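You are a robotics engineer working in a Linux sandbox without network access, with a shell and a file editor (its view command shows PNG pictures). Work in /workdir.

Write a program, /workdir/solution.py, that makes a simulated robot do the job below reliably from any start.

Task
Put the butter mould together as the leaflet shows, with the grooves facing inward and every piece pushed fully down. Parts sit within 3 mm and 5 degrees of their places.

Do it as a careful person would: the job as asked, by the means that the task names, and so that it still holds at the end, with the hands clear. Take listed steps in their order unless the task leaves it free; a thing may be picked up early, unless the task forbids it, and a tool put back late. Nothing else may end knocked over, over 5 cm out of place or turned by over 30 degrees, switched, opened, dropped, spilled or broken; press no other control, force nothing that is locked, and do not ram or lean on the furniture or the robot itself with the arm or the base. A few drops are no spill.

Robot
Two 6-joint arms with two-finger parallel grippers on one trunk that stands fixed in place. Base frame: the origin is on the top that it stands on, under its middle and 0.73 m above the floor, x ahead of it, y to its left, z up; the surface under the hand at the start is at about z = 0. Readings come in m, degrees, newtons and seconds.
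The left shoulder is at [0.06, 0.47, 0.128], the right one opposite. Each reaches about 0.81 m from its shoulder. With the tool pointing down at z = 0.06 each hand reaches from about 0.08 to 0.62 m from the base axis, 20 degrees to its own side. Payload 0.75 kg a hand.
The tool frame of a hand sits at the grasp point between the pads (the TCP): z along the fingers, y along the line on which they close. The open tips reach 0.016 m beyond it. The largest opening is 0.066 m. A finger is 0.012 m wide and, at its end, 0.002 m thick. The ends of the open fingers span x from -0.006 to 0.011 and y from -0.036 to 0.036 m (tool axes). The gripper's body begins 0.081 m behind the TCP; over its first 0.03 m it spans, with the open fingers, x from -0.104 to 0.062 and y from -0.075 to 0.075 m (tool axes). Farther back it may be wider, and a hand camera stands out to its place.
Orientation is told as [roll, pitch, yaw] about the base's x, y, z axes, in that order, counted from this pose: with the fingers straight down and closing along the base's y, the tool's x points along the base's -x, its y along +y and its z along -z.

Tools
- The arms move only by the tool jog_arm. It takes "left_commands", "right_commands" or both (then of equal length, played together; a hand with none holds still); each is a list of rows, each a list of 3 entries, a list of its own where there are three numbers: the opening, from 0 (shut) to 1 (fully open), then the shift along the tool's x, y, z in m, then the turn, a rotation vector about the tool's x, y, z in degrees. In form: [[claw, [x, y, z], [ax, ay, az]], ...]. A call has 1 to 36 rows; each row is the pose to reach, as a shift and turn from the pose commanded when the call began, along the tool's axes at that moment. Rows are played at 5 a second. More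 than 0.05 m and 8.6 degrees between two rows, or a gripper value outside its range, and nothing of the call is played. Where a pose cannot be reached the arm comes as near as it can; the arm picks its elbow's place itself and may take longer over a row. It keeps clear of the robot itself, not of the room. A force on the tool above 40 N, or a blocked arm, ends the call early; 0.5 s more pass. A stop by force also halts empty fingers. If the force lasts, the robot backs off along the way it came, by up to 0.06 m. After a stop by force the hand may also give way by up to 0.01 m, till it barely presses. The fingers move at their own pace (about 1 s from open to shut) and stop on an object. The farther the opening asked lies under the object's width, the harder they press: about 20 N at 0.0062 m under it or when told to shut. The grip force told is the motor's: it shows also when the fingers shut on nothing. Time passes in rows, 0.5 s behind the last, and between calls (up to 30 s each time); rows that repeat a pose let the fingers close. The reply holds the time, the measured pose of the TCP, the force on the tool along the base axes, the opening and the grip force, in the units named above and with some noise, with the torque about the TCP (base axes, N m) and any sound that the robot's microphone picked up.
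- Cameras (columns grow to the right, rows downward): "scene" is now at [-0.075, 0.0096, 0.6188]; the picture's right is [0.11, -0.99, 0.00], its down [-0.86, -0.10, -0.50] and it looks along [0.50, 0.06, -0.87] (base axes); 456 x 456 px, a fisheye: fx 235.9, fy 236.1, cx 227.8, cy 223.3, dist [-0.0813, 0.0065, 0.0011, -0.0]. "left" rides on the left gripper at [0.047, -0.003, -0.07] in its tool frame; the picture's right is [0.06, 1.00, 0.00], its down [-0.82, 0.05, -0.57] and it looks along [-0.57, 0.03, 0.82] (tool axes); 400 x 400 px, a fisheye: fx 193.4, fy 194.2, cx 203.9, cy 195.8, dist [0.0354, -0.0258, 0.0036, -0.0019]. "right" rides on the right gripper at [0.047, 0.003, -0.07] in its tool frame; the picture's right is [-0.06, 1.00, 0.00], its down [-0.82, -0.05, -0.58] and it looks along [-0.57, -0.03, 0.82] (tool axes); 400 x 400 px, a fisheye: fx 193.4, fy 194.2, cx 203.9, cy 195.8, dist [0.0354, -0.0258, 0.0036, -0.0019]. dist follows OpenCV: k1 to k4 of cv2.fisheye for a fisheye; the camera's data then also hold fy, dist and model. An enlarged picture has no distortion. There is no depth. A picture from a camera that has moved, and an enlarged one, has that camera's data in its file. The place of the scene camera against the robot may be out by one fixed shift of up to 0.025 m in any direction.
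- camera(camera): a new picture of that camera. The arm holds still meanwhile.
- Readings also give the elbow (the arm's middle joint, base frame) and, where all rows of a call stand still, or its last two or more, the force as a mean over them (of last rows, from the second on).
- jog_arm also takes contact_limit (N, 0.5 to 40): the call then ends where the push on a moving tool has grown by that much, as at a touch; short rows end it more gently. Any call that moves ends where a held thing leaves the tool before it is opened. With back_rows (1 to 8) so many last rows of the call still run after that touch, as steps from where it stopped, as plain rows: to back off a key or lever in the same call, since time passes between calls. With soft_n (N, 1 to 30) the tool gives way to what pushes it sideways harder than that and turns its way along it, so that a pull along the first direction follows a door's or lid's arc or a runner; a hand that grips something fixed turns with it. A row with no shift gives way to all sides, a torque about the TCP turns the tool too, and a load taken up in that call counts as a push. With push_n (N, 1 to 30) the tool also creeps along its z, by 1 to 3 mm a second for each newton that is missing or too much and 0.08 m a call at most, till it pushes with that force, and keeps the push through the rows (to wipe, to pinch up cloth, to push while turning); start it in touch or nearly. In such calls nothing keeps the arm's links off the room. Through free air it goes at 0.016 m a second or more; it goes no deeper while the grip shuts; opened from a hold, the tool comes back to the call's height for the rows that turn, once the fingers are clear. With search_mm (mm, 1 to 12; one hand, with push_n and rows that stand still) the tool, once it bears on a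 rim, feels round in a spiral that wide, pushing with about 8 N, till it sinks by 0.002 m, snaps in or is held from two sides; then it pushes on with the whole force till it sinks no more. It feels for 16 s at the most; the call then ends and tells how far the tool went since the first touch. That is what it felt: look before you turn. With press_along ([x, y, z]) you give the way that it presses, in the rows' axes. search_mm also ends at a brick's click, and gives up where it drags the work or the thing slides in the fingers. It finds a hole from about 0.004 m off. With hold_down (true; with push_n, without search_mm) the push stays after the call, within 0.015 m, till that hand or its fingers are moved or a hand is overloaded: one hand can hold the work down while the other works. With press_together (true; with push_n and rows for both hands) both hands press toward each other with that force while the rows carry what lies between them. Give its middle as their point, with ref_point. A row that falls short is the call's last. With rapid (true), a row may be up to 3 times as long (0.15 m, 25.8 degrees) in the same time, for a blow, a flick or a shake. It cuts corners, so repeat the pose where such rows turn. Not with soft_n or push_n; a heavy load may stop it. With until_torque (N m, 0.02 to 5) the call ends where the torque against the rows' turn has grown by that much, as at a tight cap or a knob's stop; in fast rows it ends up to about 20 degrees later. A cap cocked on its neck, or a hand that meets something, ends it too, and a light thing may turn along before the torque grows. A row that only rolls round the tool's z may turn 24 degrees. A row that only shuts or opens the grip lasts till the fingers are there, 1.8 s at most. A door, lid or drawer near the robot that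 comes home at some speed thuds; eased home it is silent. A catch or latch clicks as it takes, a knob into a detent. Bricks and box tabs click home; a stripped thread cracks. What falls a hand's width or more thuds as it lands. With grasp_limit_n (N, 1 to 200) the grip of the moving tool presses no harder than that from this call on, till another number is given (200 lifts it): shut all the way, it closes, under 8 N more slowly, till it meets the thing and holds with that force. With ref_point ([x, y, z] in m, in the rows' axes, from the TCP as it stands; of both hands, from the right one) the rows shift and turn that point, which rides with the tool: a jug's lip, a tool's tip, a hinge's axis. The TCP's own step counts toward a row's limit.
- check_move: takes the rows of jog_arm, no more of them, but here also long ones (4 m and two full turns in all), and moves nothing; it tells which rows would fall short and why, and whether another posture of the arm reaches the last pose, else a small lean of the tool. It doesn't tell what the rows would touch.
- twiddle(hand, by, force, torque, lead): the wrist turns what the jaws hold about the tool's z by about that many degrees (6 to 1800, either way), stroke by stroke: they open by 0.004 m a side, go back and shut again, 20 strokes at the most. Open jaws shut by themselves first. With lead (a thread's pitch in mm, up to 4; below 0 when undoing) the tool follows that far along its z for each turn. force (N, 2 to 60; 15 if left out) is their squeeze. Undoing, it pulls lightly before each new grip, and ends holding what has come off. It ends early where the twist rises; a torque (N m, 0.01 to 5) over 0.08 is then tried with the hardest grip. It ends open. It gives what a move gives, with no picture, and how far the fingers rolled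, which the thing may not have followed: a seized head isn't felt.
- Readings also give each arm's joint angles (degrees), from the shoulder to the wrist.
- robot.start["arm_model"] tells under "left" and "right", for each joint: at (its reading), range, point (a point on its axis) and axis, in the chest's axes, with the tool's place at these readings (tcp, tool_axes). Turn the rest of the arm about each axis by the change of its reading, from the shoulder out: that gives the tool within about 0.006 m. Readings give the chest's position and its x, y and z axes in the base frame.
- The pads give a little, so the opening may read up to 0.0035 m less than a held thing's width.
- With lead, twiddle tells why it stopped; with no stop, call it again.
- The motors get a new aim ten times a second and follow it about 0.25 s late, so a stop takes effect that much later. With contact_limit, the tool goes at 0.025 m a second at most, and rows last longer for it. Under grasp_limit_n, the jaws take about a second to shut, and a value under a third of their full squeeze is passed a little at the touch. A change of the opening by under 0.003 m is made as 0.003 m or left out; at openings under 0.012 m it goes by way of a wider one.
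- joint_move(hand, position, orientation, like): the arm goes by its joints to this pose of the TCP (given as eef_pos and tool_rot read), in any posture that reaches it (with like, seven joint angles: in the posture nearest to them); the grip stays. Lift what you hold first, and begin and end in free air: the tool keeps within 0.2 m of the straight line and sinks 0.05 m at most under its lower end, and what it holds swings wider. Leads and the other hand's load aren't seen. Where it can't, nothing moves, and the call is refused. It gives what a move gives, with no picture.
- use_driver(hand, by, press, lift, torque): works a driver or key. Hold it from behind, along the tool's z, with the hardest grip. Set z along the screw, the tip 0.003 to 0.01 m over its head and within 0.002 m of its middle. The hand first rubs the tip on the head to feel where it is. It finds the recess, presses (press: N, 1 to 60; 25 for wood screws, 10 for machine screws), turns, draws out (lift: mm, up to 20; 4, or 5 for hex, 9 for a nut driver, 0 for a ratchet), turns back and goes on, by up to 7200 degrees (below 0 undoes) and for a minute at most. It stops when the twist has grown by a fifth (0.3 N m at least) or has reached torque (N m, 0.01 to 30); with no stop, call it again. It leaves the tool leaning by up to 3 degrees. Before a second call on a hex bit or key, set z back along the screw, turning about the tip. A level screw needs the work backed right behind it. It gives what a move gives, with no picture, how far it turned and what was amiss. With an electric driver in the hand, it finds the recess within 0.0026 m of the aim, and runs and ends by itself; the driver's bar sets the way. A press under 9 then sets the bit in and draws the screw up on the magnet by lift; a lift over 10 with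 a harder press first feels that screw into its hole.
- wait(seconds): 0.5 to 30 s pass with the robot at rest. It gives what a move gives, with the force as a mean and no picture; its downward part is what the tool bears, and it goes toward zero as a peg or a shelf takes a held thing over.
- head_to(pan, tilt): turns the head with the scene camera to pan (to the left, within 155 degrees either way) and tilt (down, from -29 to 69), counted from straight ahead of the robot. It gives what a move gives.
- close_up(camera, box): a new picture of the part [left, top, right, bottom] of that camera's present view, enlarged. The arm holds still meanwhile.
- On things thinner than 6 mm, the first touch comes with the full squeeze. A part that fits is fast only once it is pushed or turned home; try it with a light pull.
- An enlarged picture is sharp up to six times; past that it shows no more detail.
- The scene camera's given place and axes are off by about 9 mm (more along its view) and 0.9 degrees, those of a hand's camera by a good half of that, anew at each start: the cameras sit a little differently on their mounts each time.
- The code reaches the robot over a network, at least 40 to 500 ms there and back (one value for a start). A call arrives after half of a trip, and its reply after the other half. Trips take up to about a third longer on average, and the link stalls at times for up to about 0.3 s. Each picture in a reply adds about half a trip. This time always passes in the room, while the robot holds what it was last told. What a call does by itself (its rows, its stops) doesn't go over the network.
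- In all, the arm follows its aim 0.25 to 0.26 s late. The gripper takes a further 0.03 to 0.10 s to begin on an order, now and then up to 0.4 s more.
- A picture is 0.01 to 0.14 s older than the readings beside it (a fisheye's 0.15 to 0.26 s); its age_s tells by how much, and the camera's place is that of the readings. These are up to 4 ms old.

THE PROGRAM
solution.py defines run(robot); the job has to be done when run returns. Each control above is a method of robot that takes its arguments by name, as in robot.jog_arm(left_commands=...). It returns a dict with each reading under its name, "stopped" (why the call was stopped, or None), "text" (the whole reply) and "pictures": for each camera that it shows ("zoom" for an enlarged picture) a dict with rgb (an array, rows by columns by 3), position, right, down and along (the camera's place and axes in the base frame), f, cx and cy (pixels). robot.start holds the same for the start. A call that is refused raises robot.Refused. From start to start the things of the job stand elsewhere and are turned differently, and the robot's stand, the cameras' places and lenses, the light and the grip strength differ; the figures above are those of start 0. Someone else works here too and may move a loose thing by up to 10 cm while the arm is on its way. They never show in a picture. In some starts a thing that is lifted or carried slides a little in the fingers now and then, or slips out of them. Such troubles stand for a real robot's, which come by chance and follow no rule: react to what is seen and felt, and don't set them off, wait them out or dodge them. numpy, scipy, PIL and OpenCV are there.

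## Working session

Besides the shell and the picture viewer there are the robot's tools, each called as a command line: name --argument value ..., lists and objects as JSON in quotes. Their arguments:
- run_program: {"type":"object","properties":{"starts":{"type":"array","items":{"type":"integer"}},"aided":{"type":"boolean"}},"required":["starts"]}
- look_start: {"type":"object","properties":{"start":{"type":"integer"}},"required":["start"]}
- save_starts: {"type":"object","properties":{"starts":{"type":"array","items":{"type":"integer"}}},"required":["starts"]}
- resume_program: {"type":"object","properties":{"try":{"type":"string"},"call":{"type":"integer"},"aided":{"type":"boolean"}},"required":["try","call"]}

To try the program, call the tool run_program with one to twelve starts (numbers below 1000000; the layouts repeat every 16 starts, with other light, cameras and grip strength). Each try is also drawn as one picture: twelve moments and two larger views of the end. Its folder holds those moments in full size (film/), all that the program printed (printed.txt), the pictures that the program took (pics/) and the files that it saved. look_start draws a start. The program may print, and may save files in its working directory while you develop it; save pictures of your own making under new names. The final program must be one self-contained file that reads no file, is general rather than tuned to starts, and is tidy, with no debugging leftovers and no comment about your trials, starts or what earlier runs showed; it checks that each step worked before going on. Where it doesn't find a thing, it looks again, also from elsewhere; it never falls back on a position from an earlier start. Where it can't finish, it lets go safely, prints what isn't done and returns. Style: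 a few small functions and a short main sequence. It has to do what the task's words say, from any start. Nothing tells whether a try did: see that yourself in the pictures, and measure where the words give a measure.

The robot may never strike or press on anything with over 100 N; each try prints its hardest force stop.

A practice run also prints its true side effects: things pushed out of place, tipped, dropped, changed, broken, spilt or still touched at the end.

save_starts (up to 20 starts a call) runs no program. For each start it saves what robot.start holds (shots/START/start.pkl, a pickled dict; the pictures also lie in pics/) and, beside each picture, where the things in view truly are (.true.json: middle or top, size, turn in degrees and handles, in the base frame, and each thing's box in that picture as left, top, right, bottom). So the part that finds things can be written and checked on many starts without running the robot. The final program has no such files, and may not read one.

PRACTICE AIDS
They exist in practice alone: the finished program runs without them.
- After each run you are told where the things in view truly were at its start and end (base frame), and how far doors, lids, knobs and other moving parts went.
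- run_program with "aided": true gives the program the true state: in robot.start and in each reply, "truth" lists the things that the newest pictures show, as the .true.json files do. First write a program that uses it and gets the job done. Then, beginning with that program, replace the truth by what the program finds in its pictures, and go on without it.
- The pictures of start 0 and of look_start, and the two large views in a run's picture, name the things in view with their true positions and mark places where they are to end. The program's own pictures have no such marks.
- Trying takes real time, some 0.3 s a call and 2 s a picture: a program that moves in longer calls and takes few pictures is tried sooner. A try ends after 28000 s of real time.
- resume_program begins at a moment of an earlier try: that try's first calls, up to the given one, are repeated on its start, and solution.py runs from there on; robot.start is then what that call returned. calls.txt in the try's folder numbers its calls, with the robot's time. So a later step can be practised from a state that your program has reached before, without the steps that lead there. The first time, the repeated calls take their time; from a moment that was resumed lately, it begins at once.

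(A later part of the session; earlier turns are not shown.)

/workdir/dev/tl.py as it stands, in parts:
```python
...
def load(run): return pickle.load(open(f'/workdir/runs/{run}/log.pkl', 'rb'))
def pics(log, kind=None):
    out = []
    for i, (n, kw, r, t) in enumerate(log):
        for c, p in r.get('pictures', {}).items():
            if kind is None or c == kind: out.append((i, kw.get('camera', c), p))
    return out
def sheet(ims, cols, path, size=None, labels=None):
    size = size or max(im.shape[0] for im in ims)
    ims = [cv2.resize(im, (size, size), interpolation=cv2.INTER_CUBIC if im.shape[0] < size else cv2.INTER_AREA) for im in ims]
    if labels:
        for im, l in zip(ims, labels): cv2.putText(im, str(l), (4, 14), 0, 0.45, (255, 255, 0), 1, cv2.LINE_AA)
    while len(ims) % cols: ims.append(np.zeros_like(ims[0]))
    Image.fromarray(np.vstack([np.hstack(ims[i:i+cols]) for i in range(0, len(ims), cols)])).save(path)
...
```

run_program --starts '[8,9,10,11,12,13,14,15]' --aided true

```text
start 8: the program ran to its end; ended at 26 s after 26 calls; force stops 0; side effects: none; picture: runs/012_start8/film.png
truly, at the start (base frame, m): mould base middle [0.297, -0.034, 0.017], turned -86.0 degrees; long mould board middle [0.241, 0.301, 0.036], turned -104.0 degrees; end board middle [0.284, 0.228, 0.032], turned -104.0 degrees; mould yoke middle [0.187, -0.272, 0.026], turned 74.0 degrees; long mould board middle [0.183, 0.316, 0.036], turned -104.0 degrees; end board middle [0.314, 0.344, 0.032], turned -104.0 degrees; mould yoke middle [0.453, -0.059, 0.026], turned -39.0 degrees; butter presser middle [0.433, -0.242, 0.025], turned 171.0 degrees; draining rack middle [0.241, 0.301, 0.008], turned -104.0 degrees; leaflet middle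 [0.635, 0.047, 0.133], turned -91.0 degrees
truly, at the end (base frame, m): mould base middle [0.297, -0.034, 0.017], turned -86.0 degrees; long mould board middle [0.241, 0.301, 0.036], turned -104.0 degrees; end board middle [0.284, 0.228, 0.032], turned -104.0 degrees; mould yoke middle [0.187, -0.272, 0.026], turned 74.0 degrees; long mould board middle [0.183, 0.316, 0.036], turned -104.0 degrees; end board middle [0.314, 0.344, 0.032], turned -104.0 degrees; mould yoke middle [0.453, -0.059, 0.026], turned -39.0 degrees; butter presser middle [0.433, -0.242, 0.025], turned 171.0 degrees; draining rack middle [0.241, 0.301, 0.008], turned -104.0 degrees
ok left [0.297, -0.034, 0.03] -64.81530289636646 15 [0.243 0.082 0.135] 15
ok right [0.297, -0.034, 0.03] 61.4724708029178 15 [ 0.236 -0.146  0.135] 23

start 9: the program ran to its end; ended at 19 s after 26 calls; force stops 0; side effects: none; picture: runs/012_start9/film.png
truly, at the start (base frame, m): mould base middle [0.348, 0.119, 0.017], turned 93.0 degrees; long mould board middle [0.292, 0.414, 0.036], turned -110.0 degrees; end board middle [0.327, 0.337, 0.032], turned -110.0 degrees; mould yoke middle [0.186, -0.062, 0.026], turned -107.0 degrees; long mould board middle [0.235, 0.435, 0.036], turned -110.0 degrees; end board middle [0.369, 0.45, 0.032], turned -110.0 degrees; mould yoke middle [0.26, -0.187, 0.026], turned -159.0 degrees; butter presser middle [0.417, -0.172, 0.025], turned 35.0 degrees; draining rack middle [0.292, 0.414, 0.008], turned -110.0 degrees
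truly, at the end (base frame, m): mould base middle [0.348, 0.119, 0.017], turned 93.0 degrees; long mould board middle [0.292, 0.414, 0.036], turned -110.0 degrees; end board middle [0.327, 0.337, 0.032], turned -110.0 degrees; mould yoke middle [0.186, -0.062, 0.026], turned -107.0 degrees; long mould board middle [0.235, 0.435, 0.036], turned -110.0 degrees; end board middle [0.369, 0.45, 0.032], turned -110.0 degrees; mould yoke middle [0.26, -0.187, 0.026], turned -159.0 degrees; butter presser middle [0.417, -0.172, 0.025], turned 35.0 degrees; draining rack middle [0.292, 0.414, 0.008], turned -110.0 degrees
ok left [0.348, 0.119, 0.03] -50.63068275763526 15 [0.267 0.218 0.135] 15
ok right [0.348, 0.119, 0.03] 63.94301540602547 15 [0.292 0.004 0.135] 23

start 10: the program ran to its end; ended at 21 s after 26 calls; force stops 0; side effects: none; picture: runs/012_start10/film.png
truly, at the start (base frame, m): mould base middle [0.236, 0.034, 0.017], turned 37.0 degrees; long mould board middle [0.406, 0.369, 0.036], turned -88.0 degrees; end board middle [0.469, 0.311, 0.032], turned -88.0 degrees; mould yoke middle [0.246, -0.196, 0.026], turned -83.0 degrees; long mould board middle [0.346, 0.366, 0.036], turned -88.0 degrees; end board middle [0.464, 0.431, 0.032], turned -88.0 degrees; mould yoke middle [0.444, 0.035, 0.026], turned 155.0 degrees; butter presser middle [0.535, -0.281, 0.025], turned -92.0 degrees; draining rack middle [0.406, 0.369, 0.008], turned -88.0 degrees; leaflet middle [0.625, 0.042, 0.133], turned -91.0 degrees
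truly, at the end (base frame, m): mould base middle [0.236, 0.034, 0.017], turned 37.0 degrees; long mould board middle [0.406, 0.369, 0.036], turned -88.0 degrees; end board middle [0.469, 0.311, 0.032], turned -88.0 degrees; mould yoke middle [0.246, -0.196, 0.026], turned -83.0 degrees; long mould board middle [0.346, 0.366, 0.036], turned -88.0 degrees; end board middle [0.464, 0.431, 0.032], turned -88.0 degrees; mould yoke middle [0.444, 0.035, 0.026], turned 155.0 degrees; butter presser middle [0.535, -0.281, 0.025], turned -92.0 degrees; draining rack middle [0.406, 0.369, 0.008], turned -88.0 degrees
ok left [0.236, 0.034, 0.03] -68.01756179688137 15 [0.188 0.153 0.135] 15
ok right [0.236, 0.034, 0.03] 70.75047412731827 15 [ 0.194 -0.087  0.135] 23

start 11: the program ran to its end; ended at 21 s after 26 calls; force stops 0; side effects: none; picture: runs/012_start11/film.png
truly, at the start (base frame, m): mould base middle [0.253, 0.053, 0.017], turned -16.0 degrees; long mould board middle [0.318, 0.38, 0.036], turned -60.0 degrees; end board middle [0.4, 0.358, 0.032], turned -60.0 degrees; mould yoke middle [0.13, -0.118, 0.026], turned -48.0 degrees; long mould board middle [0.266, 0.35, 0.036], turned -60.0 degrees; end board middle [0.34, 0.462, 0.032], turned -60.0 degrees; mould yoke middle [0.369, -0.144, 0.026], turned -153.0 degrees; butter presser middle [0.351, -0.281, 0.025], turned -11.0 degrees; draining rack middle [0.318, 0.38, 0.008], turned -60.0 degrees; leaflet middle [0.618, 0.142, 0.133], turned -97.0 degrees
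truly, at the end (base frame, m): mould base middle [0.253, 0.053, 0.017], turned -16.0 degrees; long mould board middle [0.318, 0.38, 0.036], turned -60.0 degrees; end board middle [0.4, 0.358, 0.032], turned -60.0 degrees; mould yoke middle [0.13, -0.118, 0.026], turned -48.0 degrees; long mould board middle [0.266, 0.35, 0.036], turned -60.0 degrees; end board middle [0.34, 0.462, 0.032], turned -60.0 degrees; mould yoke middle [0.369, -0.144, 0.026], turned -153.0 degrees; butter presser middle [0.351, -0.281, 0.025], turned -11.0 degrees; draining rack middle [0.318, 0.38, 0.008], turned -60.0 degrees
ok left [0.253, 0.053, 0.03] -65.16389723246859 15 [0.199 0.169 0.135] 15
ok right [0.253, 0.053, 0.03] 69.74468569244084 15 [ 0.209 -0.067  0.135] 23

start 12: the program ran to its end; ended at 32 s after 26 calls; force stops 0; side effects: none; picture: runs/012_start12/film.png
truly, at the start (base frame, m): mould base middle [0.216, 0.031, 0.017], turned -14.0 degrees; long mould board middle [0.309, 0.344, 0.036], turned -76.0 degrees; end board middle [0.381, 0.3, 0.032], turned -76.0 degrees; mould yoke middle [0.234, -0.121, 0.026], turned 88.0 degrees; long mould board middle [0.25, 0.329, 0.036], turned -76.0 degrees; end board middle [0.352, 0.416, 0.032], turned -76.0 degrees; mould yoke middle [0.194, -0.279, 0.026], turned -12.0 degrees; butter presser middle [0.515, -0.224, 0.025], turned -64.0 degrees; leaflet middle [0.552, 0.127, 0.133], turned -89.0 degrees; draining rack middle [0.309, 0.344, 0.008], turned -76.0 degrees
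truly, at the end (base frame, m): mould base middle [0.216, 0.031, 0.017], turned -14.0 degrees; long mould board middle [0.309, 0.344, 0.036], turned -76.0 degrees; end board middle [0.381, 0.3, 0.032], turned -76.0 degrees; mould yoke middle [0.234, -0.121, 0.026], turned 88.0 degrees; long mould board middle [0.25, 0.329, 0.036], turned -76.0 degrees; end board middle [0.352, 0.416, 0.032], turned -76.0 degrees; mould yoke middle [0.194, -0.279, 0.026], turned -12.0 degrees; butter presser middle [0.515, -0.224, 0.025], turned -64.0 degrees; draining rack middle [0.309, 0.344, 0.008], turned -76.0 degrees
ok left [0.216, 0.031, 0.03] -70.4371740714182 15 [0.173 0.152 0.135] 15
ok right [0.216, 0.031, 0.03] 72.70459994714763 15 [ 0.178 -0.091  0.135] 23

start 13: the program ran to its end; ended at 26 s after 26 calls; force stops 0; side effects: none; picture: runs/012_start13/film.png
truly, at the start (base frame, m): mould base middle [0.3, 0.026, 0.017], turned 3.0 degrees; long mould board middle [0.255, 0.308, 0.036], turned -112.0 degrees; end board middle [0.289, 0.23, 0.032], turned -112.0 degrees; mould yoke middle [0.149, -0.174, 0.026], turned -52.0 degrees; long mould board middle [0.2, 0.331, 0.036], turned -112.0 degrees; end board middle [0.333, 0.342, 0.032], turned -112.0 degrees; mould yoke middle [0.305, -0.199, 0.026], turned -30.0 degrees; butter presser middle [0.4, -0.344, 0.025], turned 173.0 degrees; draining rack middle [0.255, 0.308, 0.008], turned -112.0 degrees; leaflet middle [0.595, 0.005, 0.133], turned -92.0 degrees
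truly, at the end (base frame, m): mould base middle [0.3, 0.026, 0.017], turned 3.0 degrees; long mould board middle [0.255, 0.308, 0.036], turned -112.0 degrees; end board middle [0.289, 0.23, 0.032], turned -112.0 degrees; mould yoke middle [0.149, -0.174, 0.026], turned -52.0 degrees; long mould board middle [0.2, 0.331, 0.036], turned -112.0 degrees; end board middle [0.333, 0.342, 0.032], turned -112.0 degrees; mould yoke middle [0.305, -0.199, 0.026], turned -30.0 degrees; butter presser middle [0.4, -0.344, 0.025], turned 173.0 degrees; draining rack middle [0.255, 0.308, 0.008], turned -112.0 degrees
ok left [0.3, 0.026, 0.03] -61.606980578617005 15 [0.239 0.139 0.135] 15
ok right [0.3, 0.026, 0.03] 64.17900802581072 15 [ 0.244 -0.089  0.135] 23

start 14: the program ran to its end; ended at 25 s after 26 calls; force stops 0; side effects: none; picture: runs/012_start14/film.png
truly, at the start (base frame, m): mould base middle [0.302, -0.046, 0.017], turned -103.0 degrees; long mould board middle [0.351, 0.243, 0.036], turned -89.0 degrees; end board middle [0.413, 0.185, 0.032], turned -89.0 degrees; mould yoke middle [0.135, -0.131, 0.026], turned -134.0 degrees; long mould board middle [0.291, 0.242, 0.036], turned -89.0 degrees; end board middle [0.41, 0.305, 0.032], turned -89.0 degrees; mould yoke middle [0.174, -0.355, 0.026], turned 30.0 degrees; butter presser middle [0.488, -0.345, 0.025], turned 4.0 degrees; draining rack middle [0.351, 0.243, 0.008], turned -89.0 degrees; leaflet middle [0.606, -0.047, 0.133], turned -87.0 degrees
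truly, at the end (base frame, m): mould base middle [0.302, -0.046, 0.017], turned -103.0 degrees; long mould board middle [0.351, 0.243, 0.036], turned -89.0 degrees; end board middle [0.413, 0.185, 0.032], turned -89.0 degrees; mould yoke middle [0.135, -0.131, 0.026], turned -134.0 degrees; long mould board middle [0.291, 0.242, 0.036], turned -89.0 degrees; end board middle [0.41, 0.305, 0.032], turned -89.0 degrees; mould yoke middle [0.174, -0.355, 0.026], turned 30.0 degrees; butter presser middle [0.488, -0.345, 0.025], turned 4.0 degrees; draining rack middle [0.351, 0.243, 0.008], turned -89.0 degrees
ok left [0.302, -0.046, 0.03] -64.8737867445257 15 [0.248 0.07  0.135] 15
ok right [0.302, -0.046, 0.03] 60.284232409654265 15 [ 0.239 -0.157  0.135] 23

start 15: the program ran to its end; ended at 24 s after 26 calls; force stops 0; side effects: none; picture: runs/012_start15/film.png
truly, at the start (base frame, m): mould base middle [0.339, -0.059, 0.017], turned -30.0 degrees; long mould board middle [0.24, 0.287, 0.036], turned -72.0 degrees; end board middle [0.315, 0.248, 0.032], turned -72.0 degrees; mould yoke middle [0.368, -0.305, 0.026], turned 2.0 degrees; long mould board middle [0.183, 0.268, 0.036], turned -72.0 degrees; end board middle [0.278, 0.362, 0.032], turned -72.0 degrees; mould yoke middle [0.253, -0.414, 0.026], turned -147.0 degrees; butter presser middle [0.55, -0.3, 0.025], turned -19.0 degrees; draining rack middle [0.24, 0.287, 0.008], turned -72.0 degrees; leaflet middle [0.643, 0.028, 0.133], turned -84.0 degrees
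truly, at the end (base frame, m): mould base middle [0.339, -0.059, 0.017], turned -30.0 degrees; long mould board middle [0.24, 0.287, 0.036], turned -72.0 degrees; end board middle [0.315, 0.248, 0.032], turned -72.0 degrees; mould yoke middle [0.368, -0.305, 0.026], turned 2.0 degrees; long mould board middle [0.183, 0.268, 0.036], turned -72.0 degrees; end board middle [0.278, 0.362, 0.032], turned -72.0 degrees; mould yoke middle [0.253, -0.414, 0.026], turned -147.0 degrees; butter presser middle [0.55, -0.3, 0.025], turned -19.0 degrees; draining rack middle [0.24, 0.287, 0.008], turned -72.0 degrees
ok left [0.339, -0.059, 0.03] -62.19237806411555 15 [0.279 0.054 0.135] 15
ok right [0.339, -0.059, 0.03] 55.830079543407 15 [ 0.267 -0.165  0.135] 23
```

```bash
cd /workdir/dev; ls -la --time-style=full-iso ../runs/012_start*/log.pkl | cut -c30-; python3 -c "
from tl import *
L=load('011_start2'); Z=pics(L)
sheet([p['rgb'] for i,c,p in Z[3:15]],4,'/tmp/a.png',size=380,labels=[i for i,c,p in Z[3:]])
for s in range(16):
    L=load(f'0{11+s//8}_start{s}'); print(s,[(t['centre'],t['yaw']) for n,k,r,_ in L for t in r.get('truth',[]) if t['name']=='leaflet'][:1], L[4][2]['pictures']['scene']['f'],L[4][2]['pictures']['scene']['position'], round(L[3][2]['time_s']-L[2][2]['time_s'],2))
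"
```

```text
322 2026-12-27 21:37:52.455077360 +0000 ../runs/012_start10/log.pkl
212 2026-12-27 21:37:51.527077321 +0000 ../runs/012_start11/log.pkl
293 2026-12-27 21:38:14.043078270 +0000 ../runs/012_start12/log.pkl
394 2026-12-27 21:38:12.299078197 +0000 ../runs/012_start13/log.pkl
329 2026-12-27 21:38:11.883078179 +0000 ../runs/012_start14/log.pkl
386 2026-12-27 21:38:05.539077912 +0000 ../runs/012_start15/log.pkl
374 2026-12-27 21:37:54.543077448 +0000 ../runs/012_start8/log.pkl
057 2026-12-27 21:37:49.599077239 +0000 ../runs/012_start9/log.pkl
0 [([0.649, 0.13, 0.133], -92.0)] 235.9 [-7.450e-02  1.000e-04  6.188e-01] 1.3
1 [([0.605, 0.038, 0.133], -92.0)] 235.9 [-0.0746 -0.      0.6188] 1.1
2 [([0.507, -0.122, 0.133], -84.0)] 235.9 [-0.0746 -0.      0.6187] 1.3
3 [([0.606, 0.1, 0.133], -81.0)] 235.9 [-7.440e-02 -1.000e-04  6.189e-01] 1.2
4 [([0.608, -0.097, 0.133], -92.0)] 235.9 [-7.430e-02 -1.000e-04  6.189e-01] 1.2
5 [([0.536, -0.115, 0.133], -88.0)] 235.9 [-0.0743 -0.      0.619 ] 1.4
6 [([0.591, -0.076, 0.133], -87.0)] 235.9 [-0.0743 -0.      0.619 ] 1.4
7 [([0.639, 0.104, 0.133], -93.0)] 235.9 [-7.440e-02 -1.000e-04  6.189e-01] 1.2
8 [([0.635, 0.047, 0.133], -91.0)] 235.9 [-0.0746  0.      0.6187] 1.3
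9 [([0.651, 0.045, 0.133], -95.0)] 235.9 [-7.460e-02 -1.000e-04  6.187e-01] 1.4
10 [([0.625, 0.042, 0.133], -91.0)] 235.9 [-7.460e-02 -1.000e-04  6.187e-01] 1.4
11 [([0.618, 0.142, 0.133], -97.0)] 235.9 [-7.450e-02  2.000e-04  6.188e-01] 1.4
12 [([0.552, 0.127, 0.133], -89.0)] 235.9 [-7.430e-02  1.000e-04  6.189e-01] 1.6
13 [([0.595, 0.005, 0.133], -92.0)] 235.9 [-0.0747  0.      0.6187] 1.3
14 [([0.606, -0.047, 0.133], -87.0)] 235.9 [-0.0743 -0.      0.6189] 1.5
15 [([0.643, 0.028, 0.133], -84.0)] 235.9 [-7.450e-02 -1.000e-04  6.188e-01] 1.5
```

View /tmp/a.png

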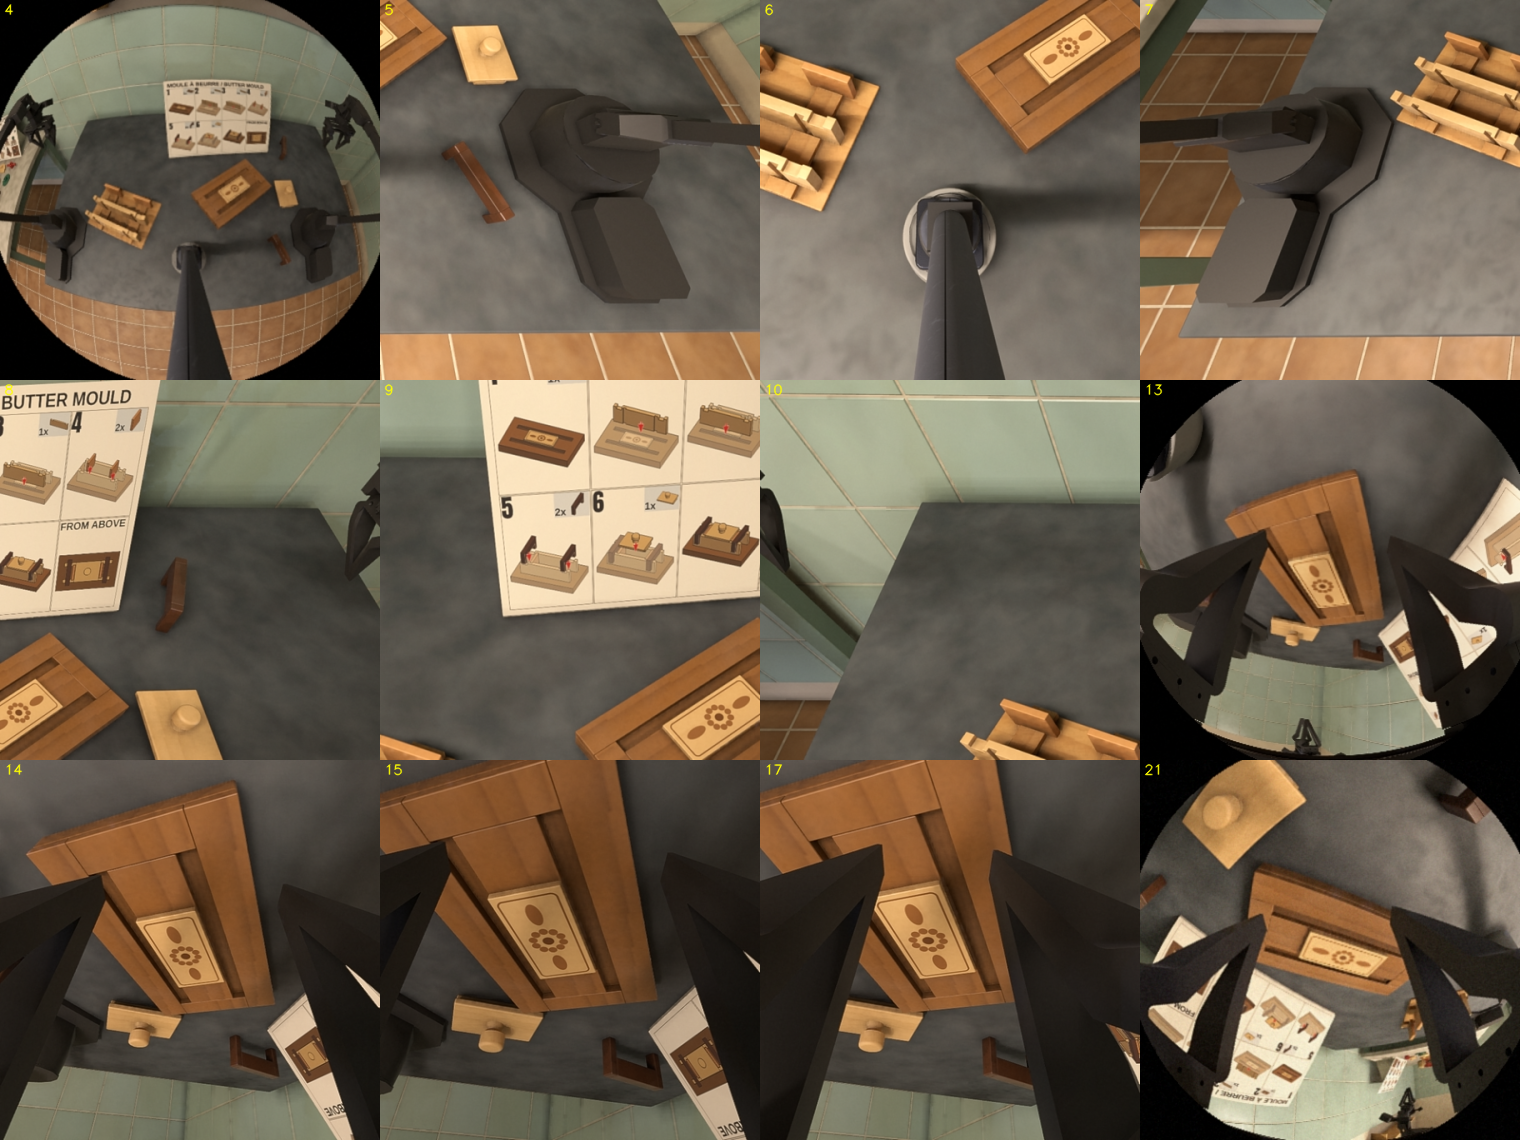

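```bash
cd /workdir; ls; ls dev; cat dev/exp_common.py; cat dev/tl.py
```

```text
dev
pics
runs
shots
solution.py
start0
a3.pkl
a3.py
a3b.py
a4.py
a5.py
exp1.py
exp2.py
exp3.py
exp4.py
exp5.py
exp6.py
exp7.py
exp8.py
exp_common.py
geo.py
m1.pkl
m1.py
m2.pkl
m2.py
m3.pkl
m3.py
m4.py
tl.py
import numpy as np, pickle, time
from scipy.spatial.transform import Rotation as Rot
R0 = np.diag([-1., 1., -1.])
def rpy2R(rpy): return Rot.from_euler('xyz', rpy, degrees=True).as_matrix() @ R0
def R2rpy(R): return Rot.from_matrix(R @ R0).as_euler('xyz', degrees=True)
class Rec:
    def __init__(self, robot):
        self.robot = robot; self.log = [('start', {}, robot.start, 0)]; self.start = robot.start; self.Refused = robot.Refused
    def __getattr__(self, name):
        def call(**kw):
            t = time.time()
            r = getattr(self.robot, name)(**kw)
            self.log.append((name, kw, r, time.time() - t))
            return r
        return call
    def save(self):
        pickle.dump(self.log, open('log.pkl', 'wb'))
def project(pic, P):
    d = np.atleast_2d(P) - pic['position']
    x, y, z = d @ pic['right'], d @ pic['down'], d @ pic['along']
    if 'dist' in pic:
        r = np.hypot(x, y) + 1e-12; th = np.arctan2(r, z); k = pic['dist']
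        td = th * (1 + k[0]*th**2 + k[1]*th**4 + k[2]*th**6 + k[3]*th**8)
        return np.c_[pic['cx'] + pic['f']*td*x/r, pic['cy'] + pic['fy']*td*y/r]
    return np.c_[pic['cx'] + pic['f']*x/z, pic['cy'] + pic['f']*y/z]
def look(rb, h, target, az, tilt, dist, half, up=12):
    """camera looks toward azimuth az; tool tilted forward by tilt"""
    R = Rot.from_euler('z', az, degrees=True).as_matrix() @ Rot.from_euler('y', -tilt, degrees=True).as_matrix() @ R0
    a = np.radians(35 - up)
    ray = R @ np.array([-np.sin(a), 0, np.cos(a)])
    pos = np.array(target) - ray * dist - R @ np.array([0.047, 0, -0.07])
    try:
        r = rb.joint_move(hand=h, position=[float(v) for v in pos], orientation=[float(v) for v in R2rpy(R)])
    except rb.Refused as e:
        print('refused', h, target, az, tilt, str(e)[:100]); return
    rb.wait(seconds=0.6)
    pic = rb.camera(camera=h)['pictures'][h]
    u, v = project(pic, target)[0]
    rb.close_up(camera=h, box=[int(max(0, u-half)), int(max(0, v-half)), int(min(399, u+half)), int(min(399, v+half))])
    print('ok', h, target, az, tilt, pos.round(3), len(rb.log))
def tw(v):
    T=np.eye(4); T[:3,:3]=Rot.from_rotvec(v[3:]).as_matrix(); T[:3,3]=v[:3]; return T
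def delta(A,B):
    return np.r_[B[:3,3]-A[:3,3], Rot.from_matrix(B[:3,:3]@A[:3,:3].T).as_rotvec()]
J6=[0,1,3,4,5,6]
class Kin:
    def __init__(s,start,h):
        m=start['arm_model'][h]; C=np.array(start['chest position'])
        s.q0=np.radians(m['at'])[J6]; s.p=np.array(m['point'])[J6]+C; s.a=np.array(m['axis'])[J6]; s.a/=np.linalg.norm(s.a,axis=1)[:,None]
        s.T=np.eye(4); s.T[:3,:3]=Rot.from_matrix(np.array(m['tool_axes']).T).as_matrix(); s.T[:3,3]=m['tcp']+C
    def fk(s,q,jac=False):
        T=np.eye(4); A=[];P=[]
        for a,p,d in zip(s.a,s.p,q-s.q0):
            A.append(T[:3,:3]@a); P.append(T[:3,:3]@p+T[:3,3])
            E=tw(np.r_[0,0,0,a*d]); E[:3,3]=p-E[:3,:3]@p; T=T@E
        T=T@s.T
        if not jac: return T
        A=np.array(A); return T,np.r_[np.cross(A,T[:3,3]-np.array(P)).T,A.T]
    def ik(s,T,q):
        for i in range(20):
            F,J=s.fk(q,True); q=q+np.linalg.lstsq(J,delta(F,T),rcond=1e-4)[0]
        return q
def mk(pos,rpy):
    T=np.eye(4); T[:3,:3]=rpy2R(rpy); T[:3,3]=pos; return T
def row(A,B,g):
    D=np.linalg.inv(A)@B
    return [g,[float(v) for v in D[:3,3]],[float(v) for v in np.degrees(Rot.from_matrix(D[:3,:3]).as_rotvec())]]
import pickle, numpy as np, cv2
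from PIL import Image
def load(run): return pickle.load(open(f'/workdir/runs/{run}/log.pkl', 'rb'))
def pics(log, kind=None):
    out = []
    for i, (n, kw, r, t) in enumerate(log):
        for c, p in r.get('pictures', {}).items():
            if kind is None or c == kind: out.append((i, kw.get('camera', c), p))
    return out
def sheet(ims, cols, path, size=None, labels=None):
    size = size or max(im.shape[0] for im in ims)
    ims = [cv2.resize(im, (size, size), interpolation=cv2.INTER_CUBIC if im.shape[0] < size else cv2.INTER_AREA) for im in ims]
    if labels:
        for im, l in zip(ims, labels): cv2.putText(im, str(l), (4, 14), 0, 0.45, (255, 255, 0), 1, cv2.LINE_AA)
    while len(ims) % cols: ims.append(np.zeros_like(ims[0]))
    Image.fromarray(np.vstack([np.hstack(ims[i:i+cols]) for i in range(0, len(ims), cols)])).save(path)
def plot(panels, path, w=560, h=330, cols=3):
    """panels: list of (title, [ (x,y), ... ])"""
    ims=[]; col=[(0,0,220),(220,0,0),(0,150,0),(200,120,0),(150,0,150),(0,150,150)]
    for title,cur in panels:
        im=np.full((h,w,3),255,np.uint8); X=np.concatenate([c[0] for c in cur]); Y=np.concatenate([c[1] for c in cur])
        x0,x1,y0,y1=X.min(),X.max()+1e-9,Y.min(),Y.max()+1e-9
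        for k,(x,y) in enumerate(cur):
            P=np.c_[45+(np.array(x)-x0)/(x1-x0)*(w-55),h-20-(np.array(y)-y0)/(y1-y0)*(h-45)].round().astype(np.int32)
            cv2.polylines(im,[P],False,col[k%6],1,cv2.LINE_AA)
            for p in P: cv2.circle(im,tuple(map(int,p)),2,col[k%6],-1)
        for s,p in [(title,(50,14)),(f'{y1:.2f}',(0,28)),(f'{y0:.2f}',(0,h-20)),(f'{x0:.2f}',(45,h-4)),(f'{x1:.2f}',(w-50,h-4))]: cv2.putText(im,s,p,0,0.45,(0,0,0),1,cv2.LINE_AA)
        ims.append(im)
    while len(ims)%cols: ims.append(np.full((h,w,3),255,np.uint8))
    Image.fromarray(np.vstack([np.hstack(ims[i:i+cols]) for i in range(0,len(ims),cols)])).save(path)
```

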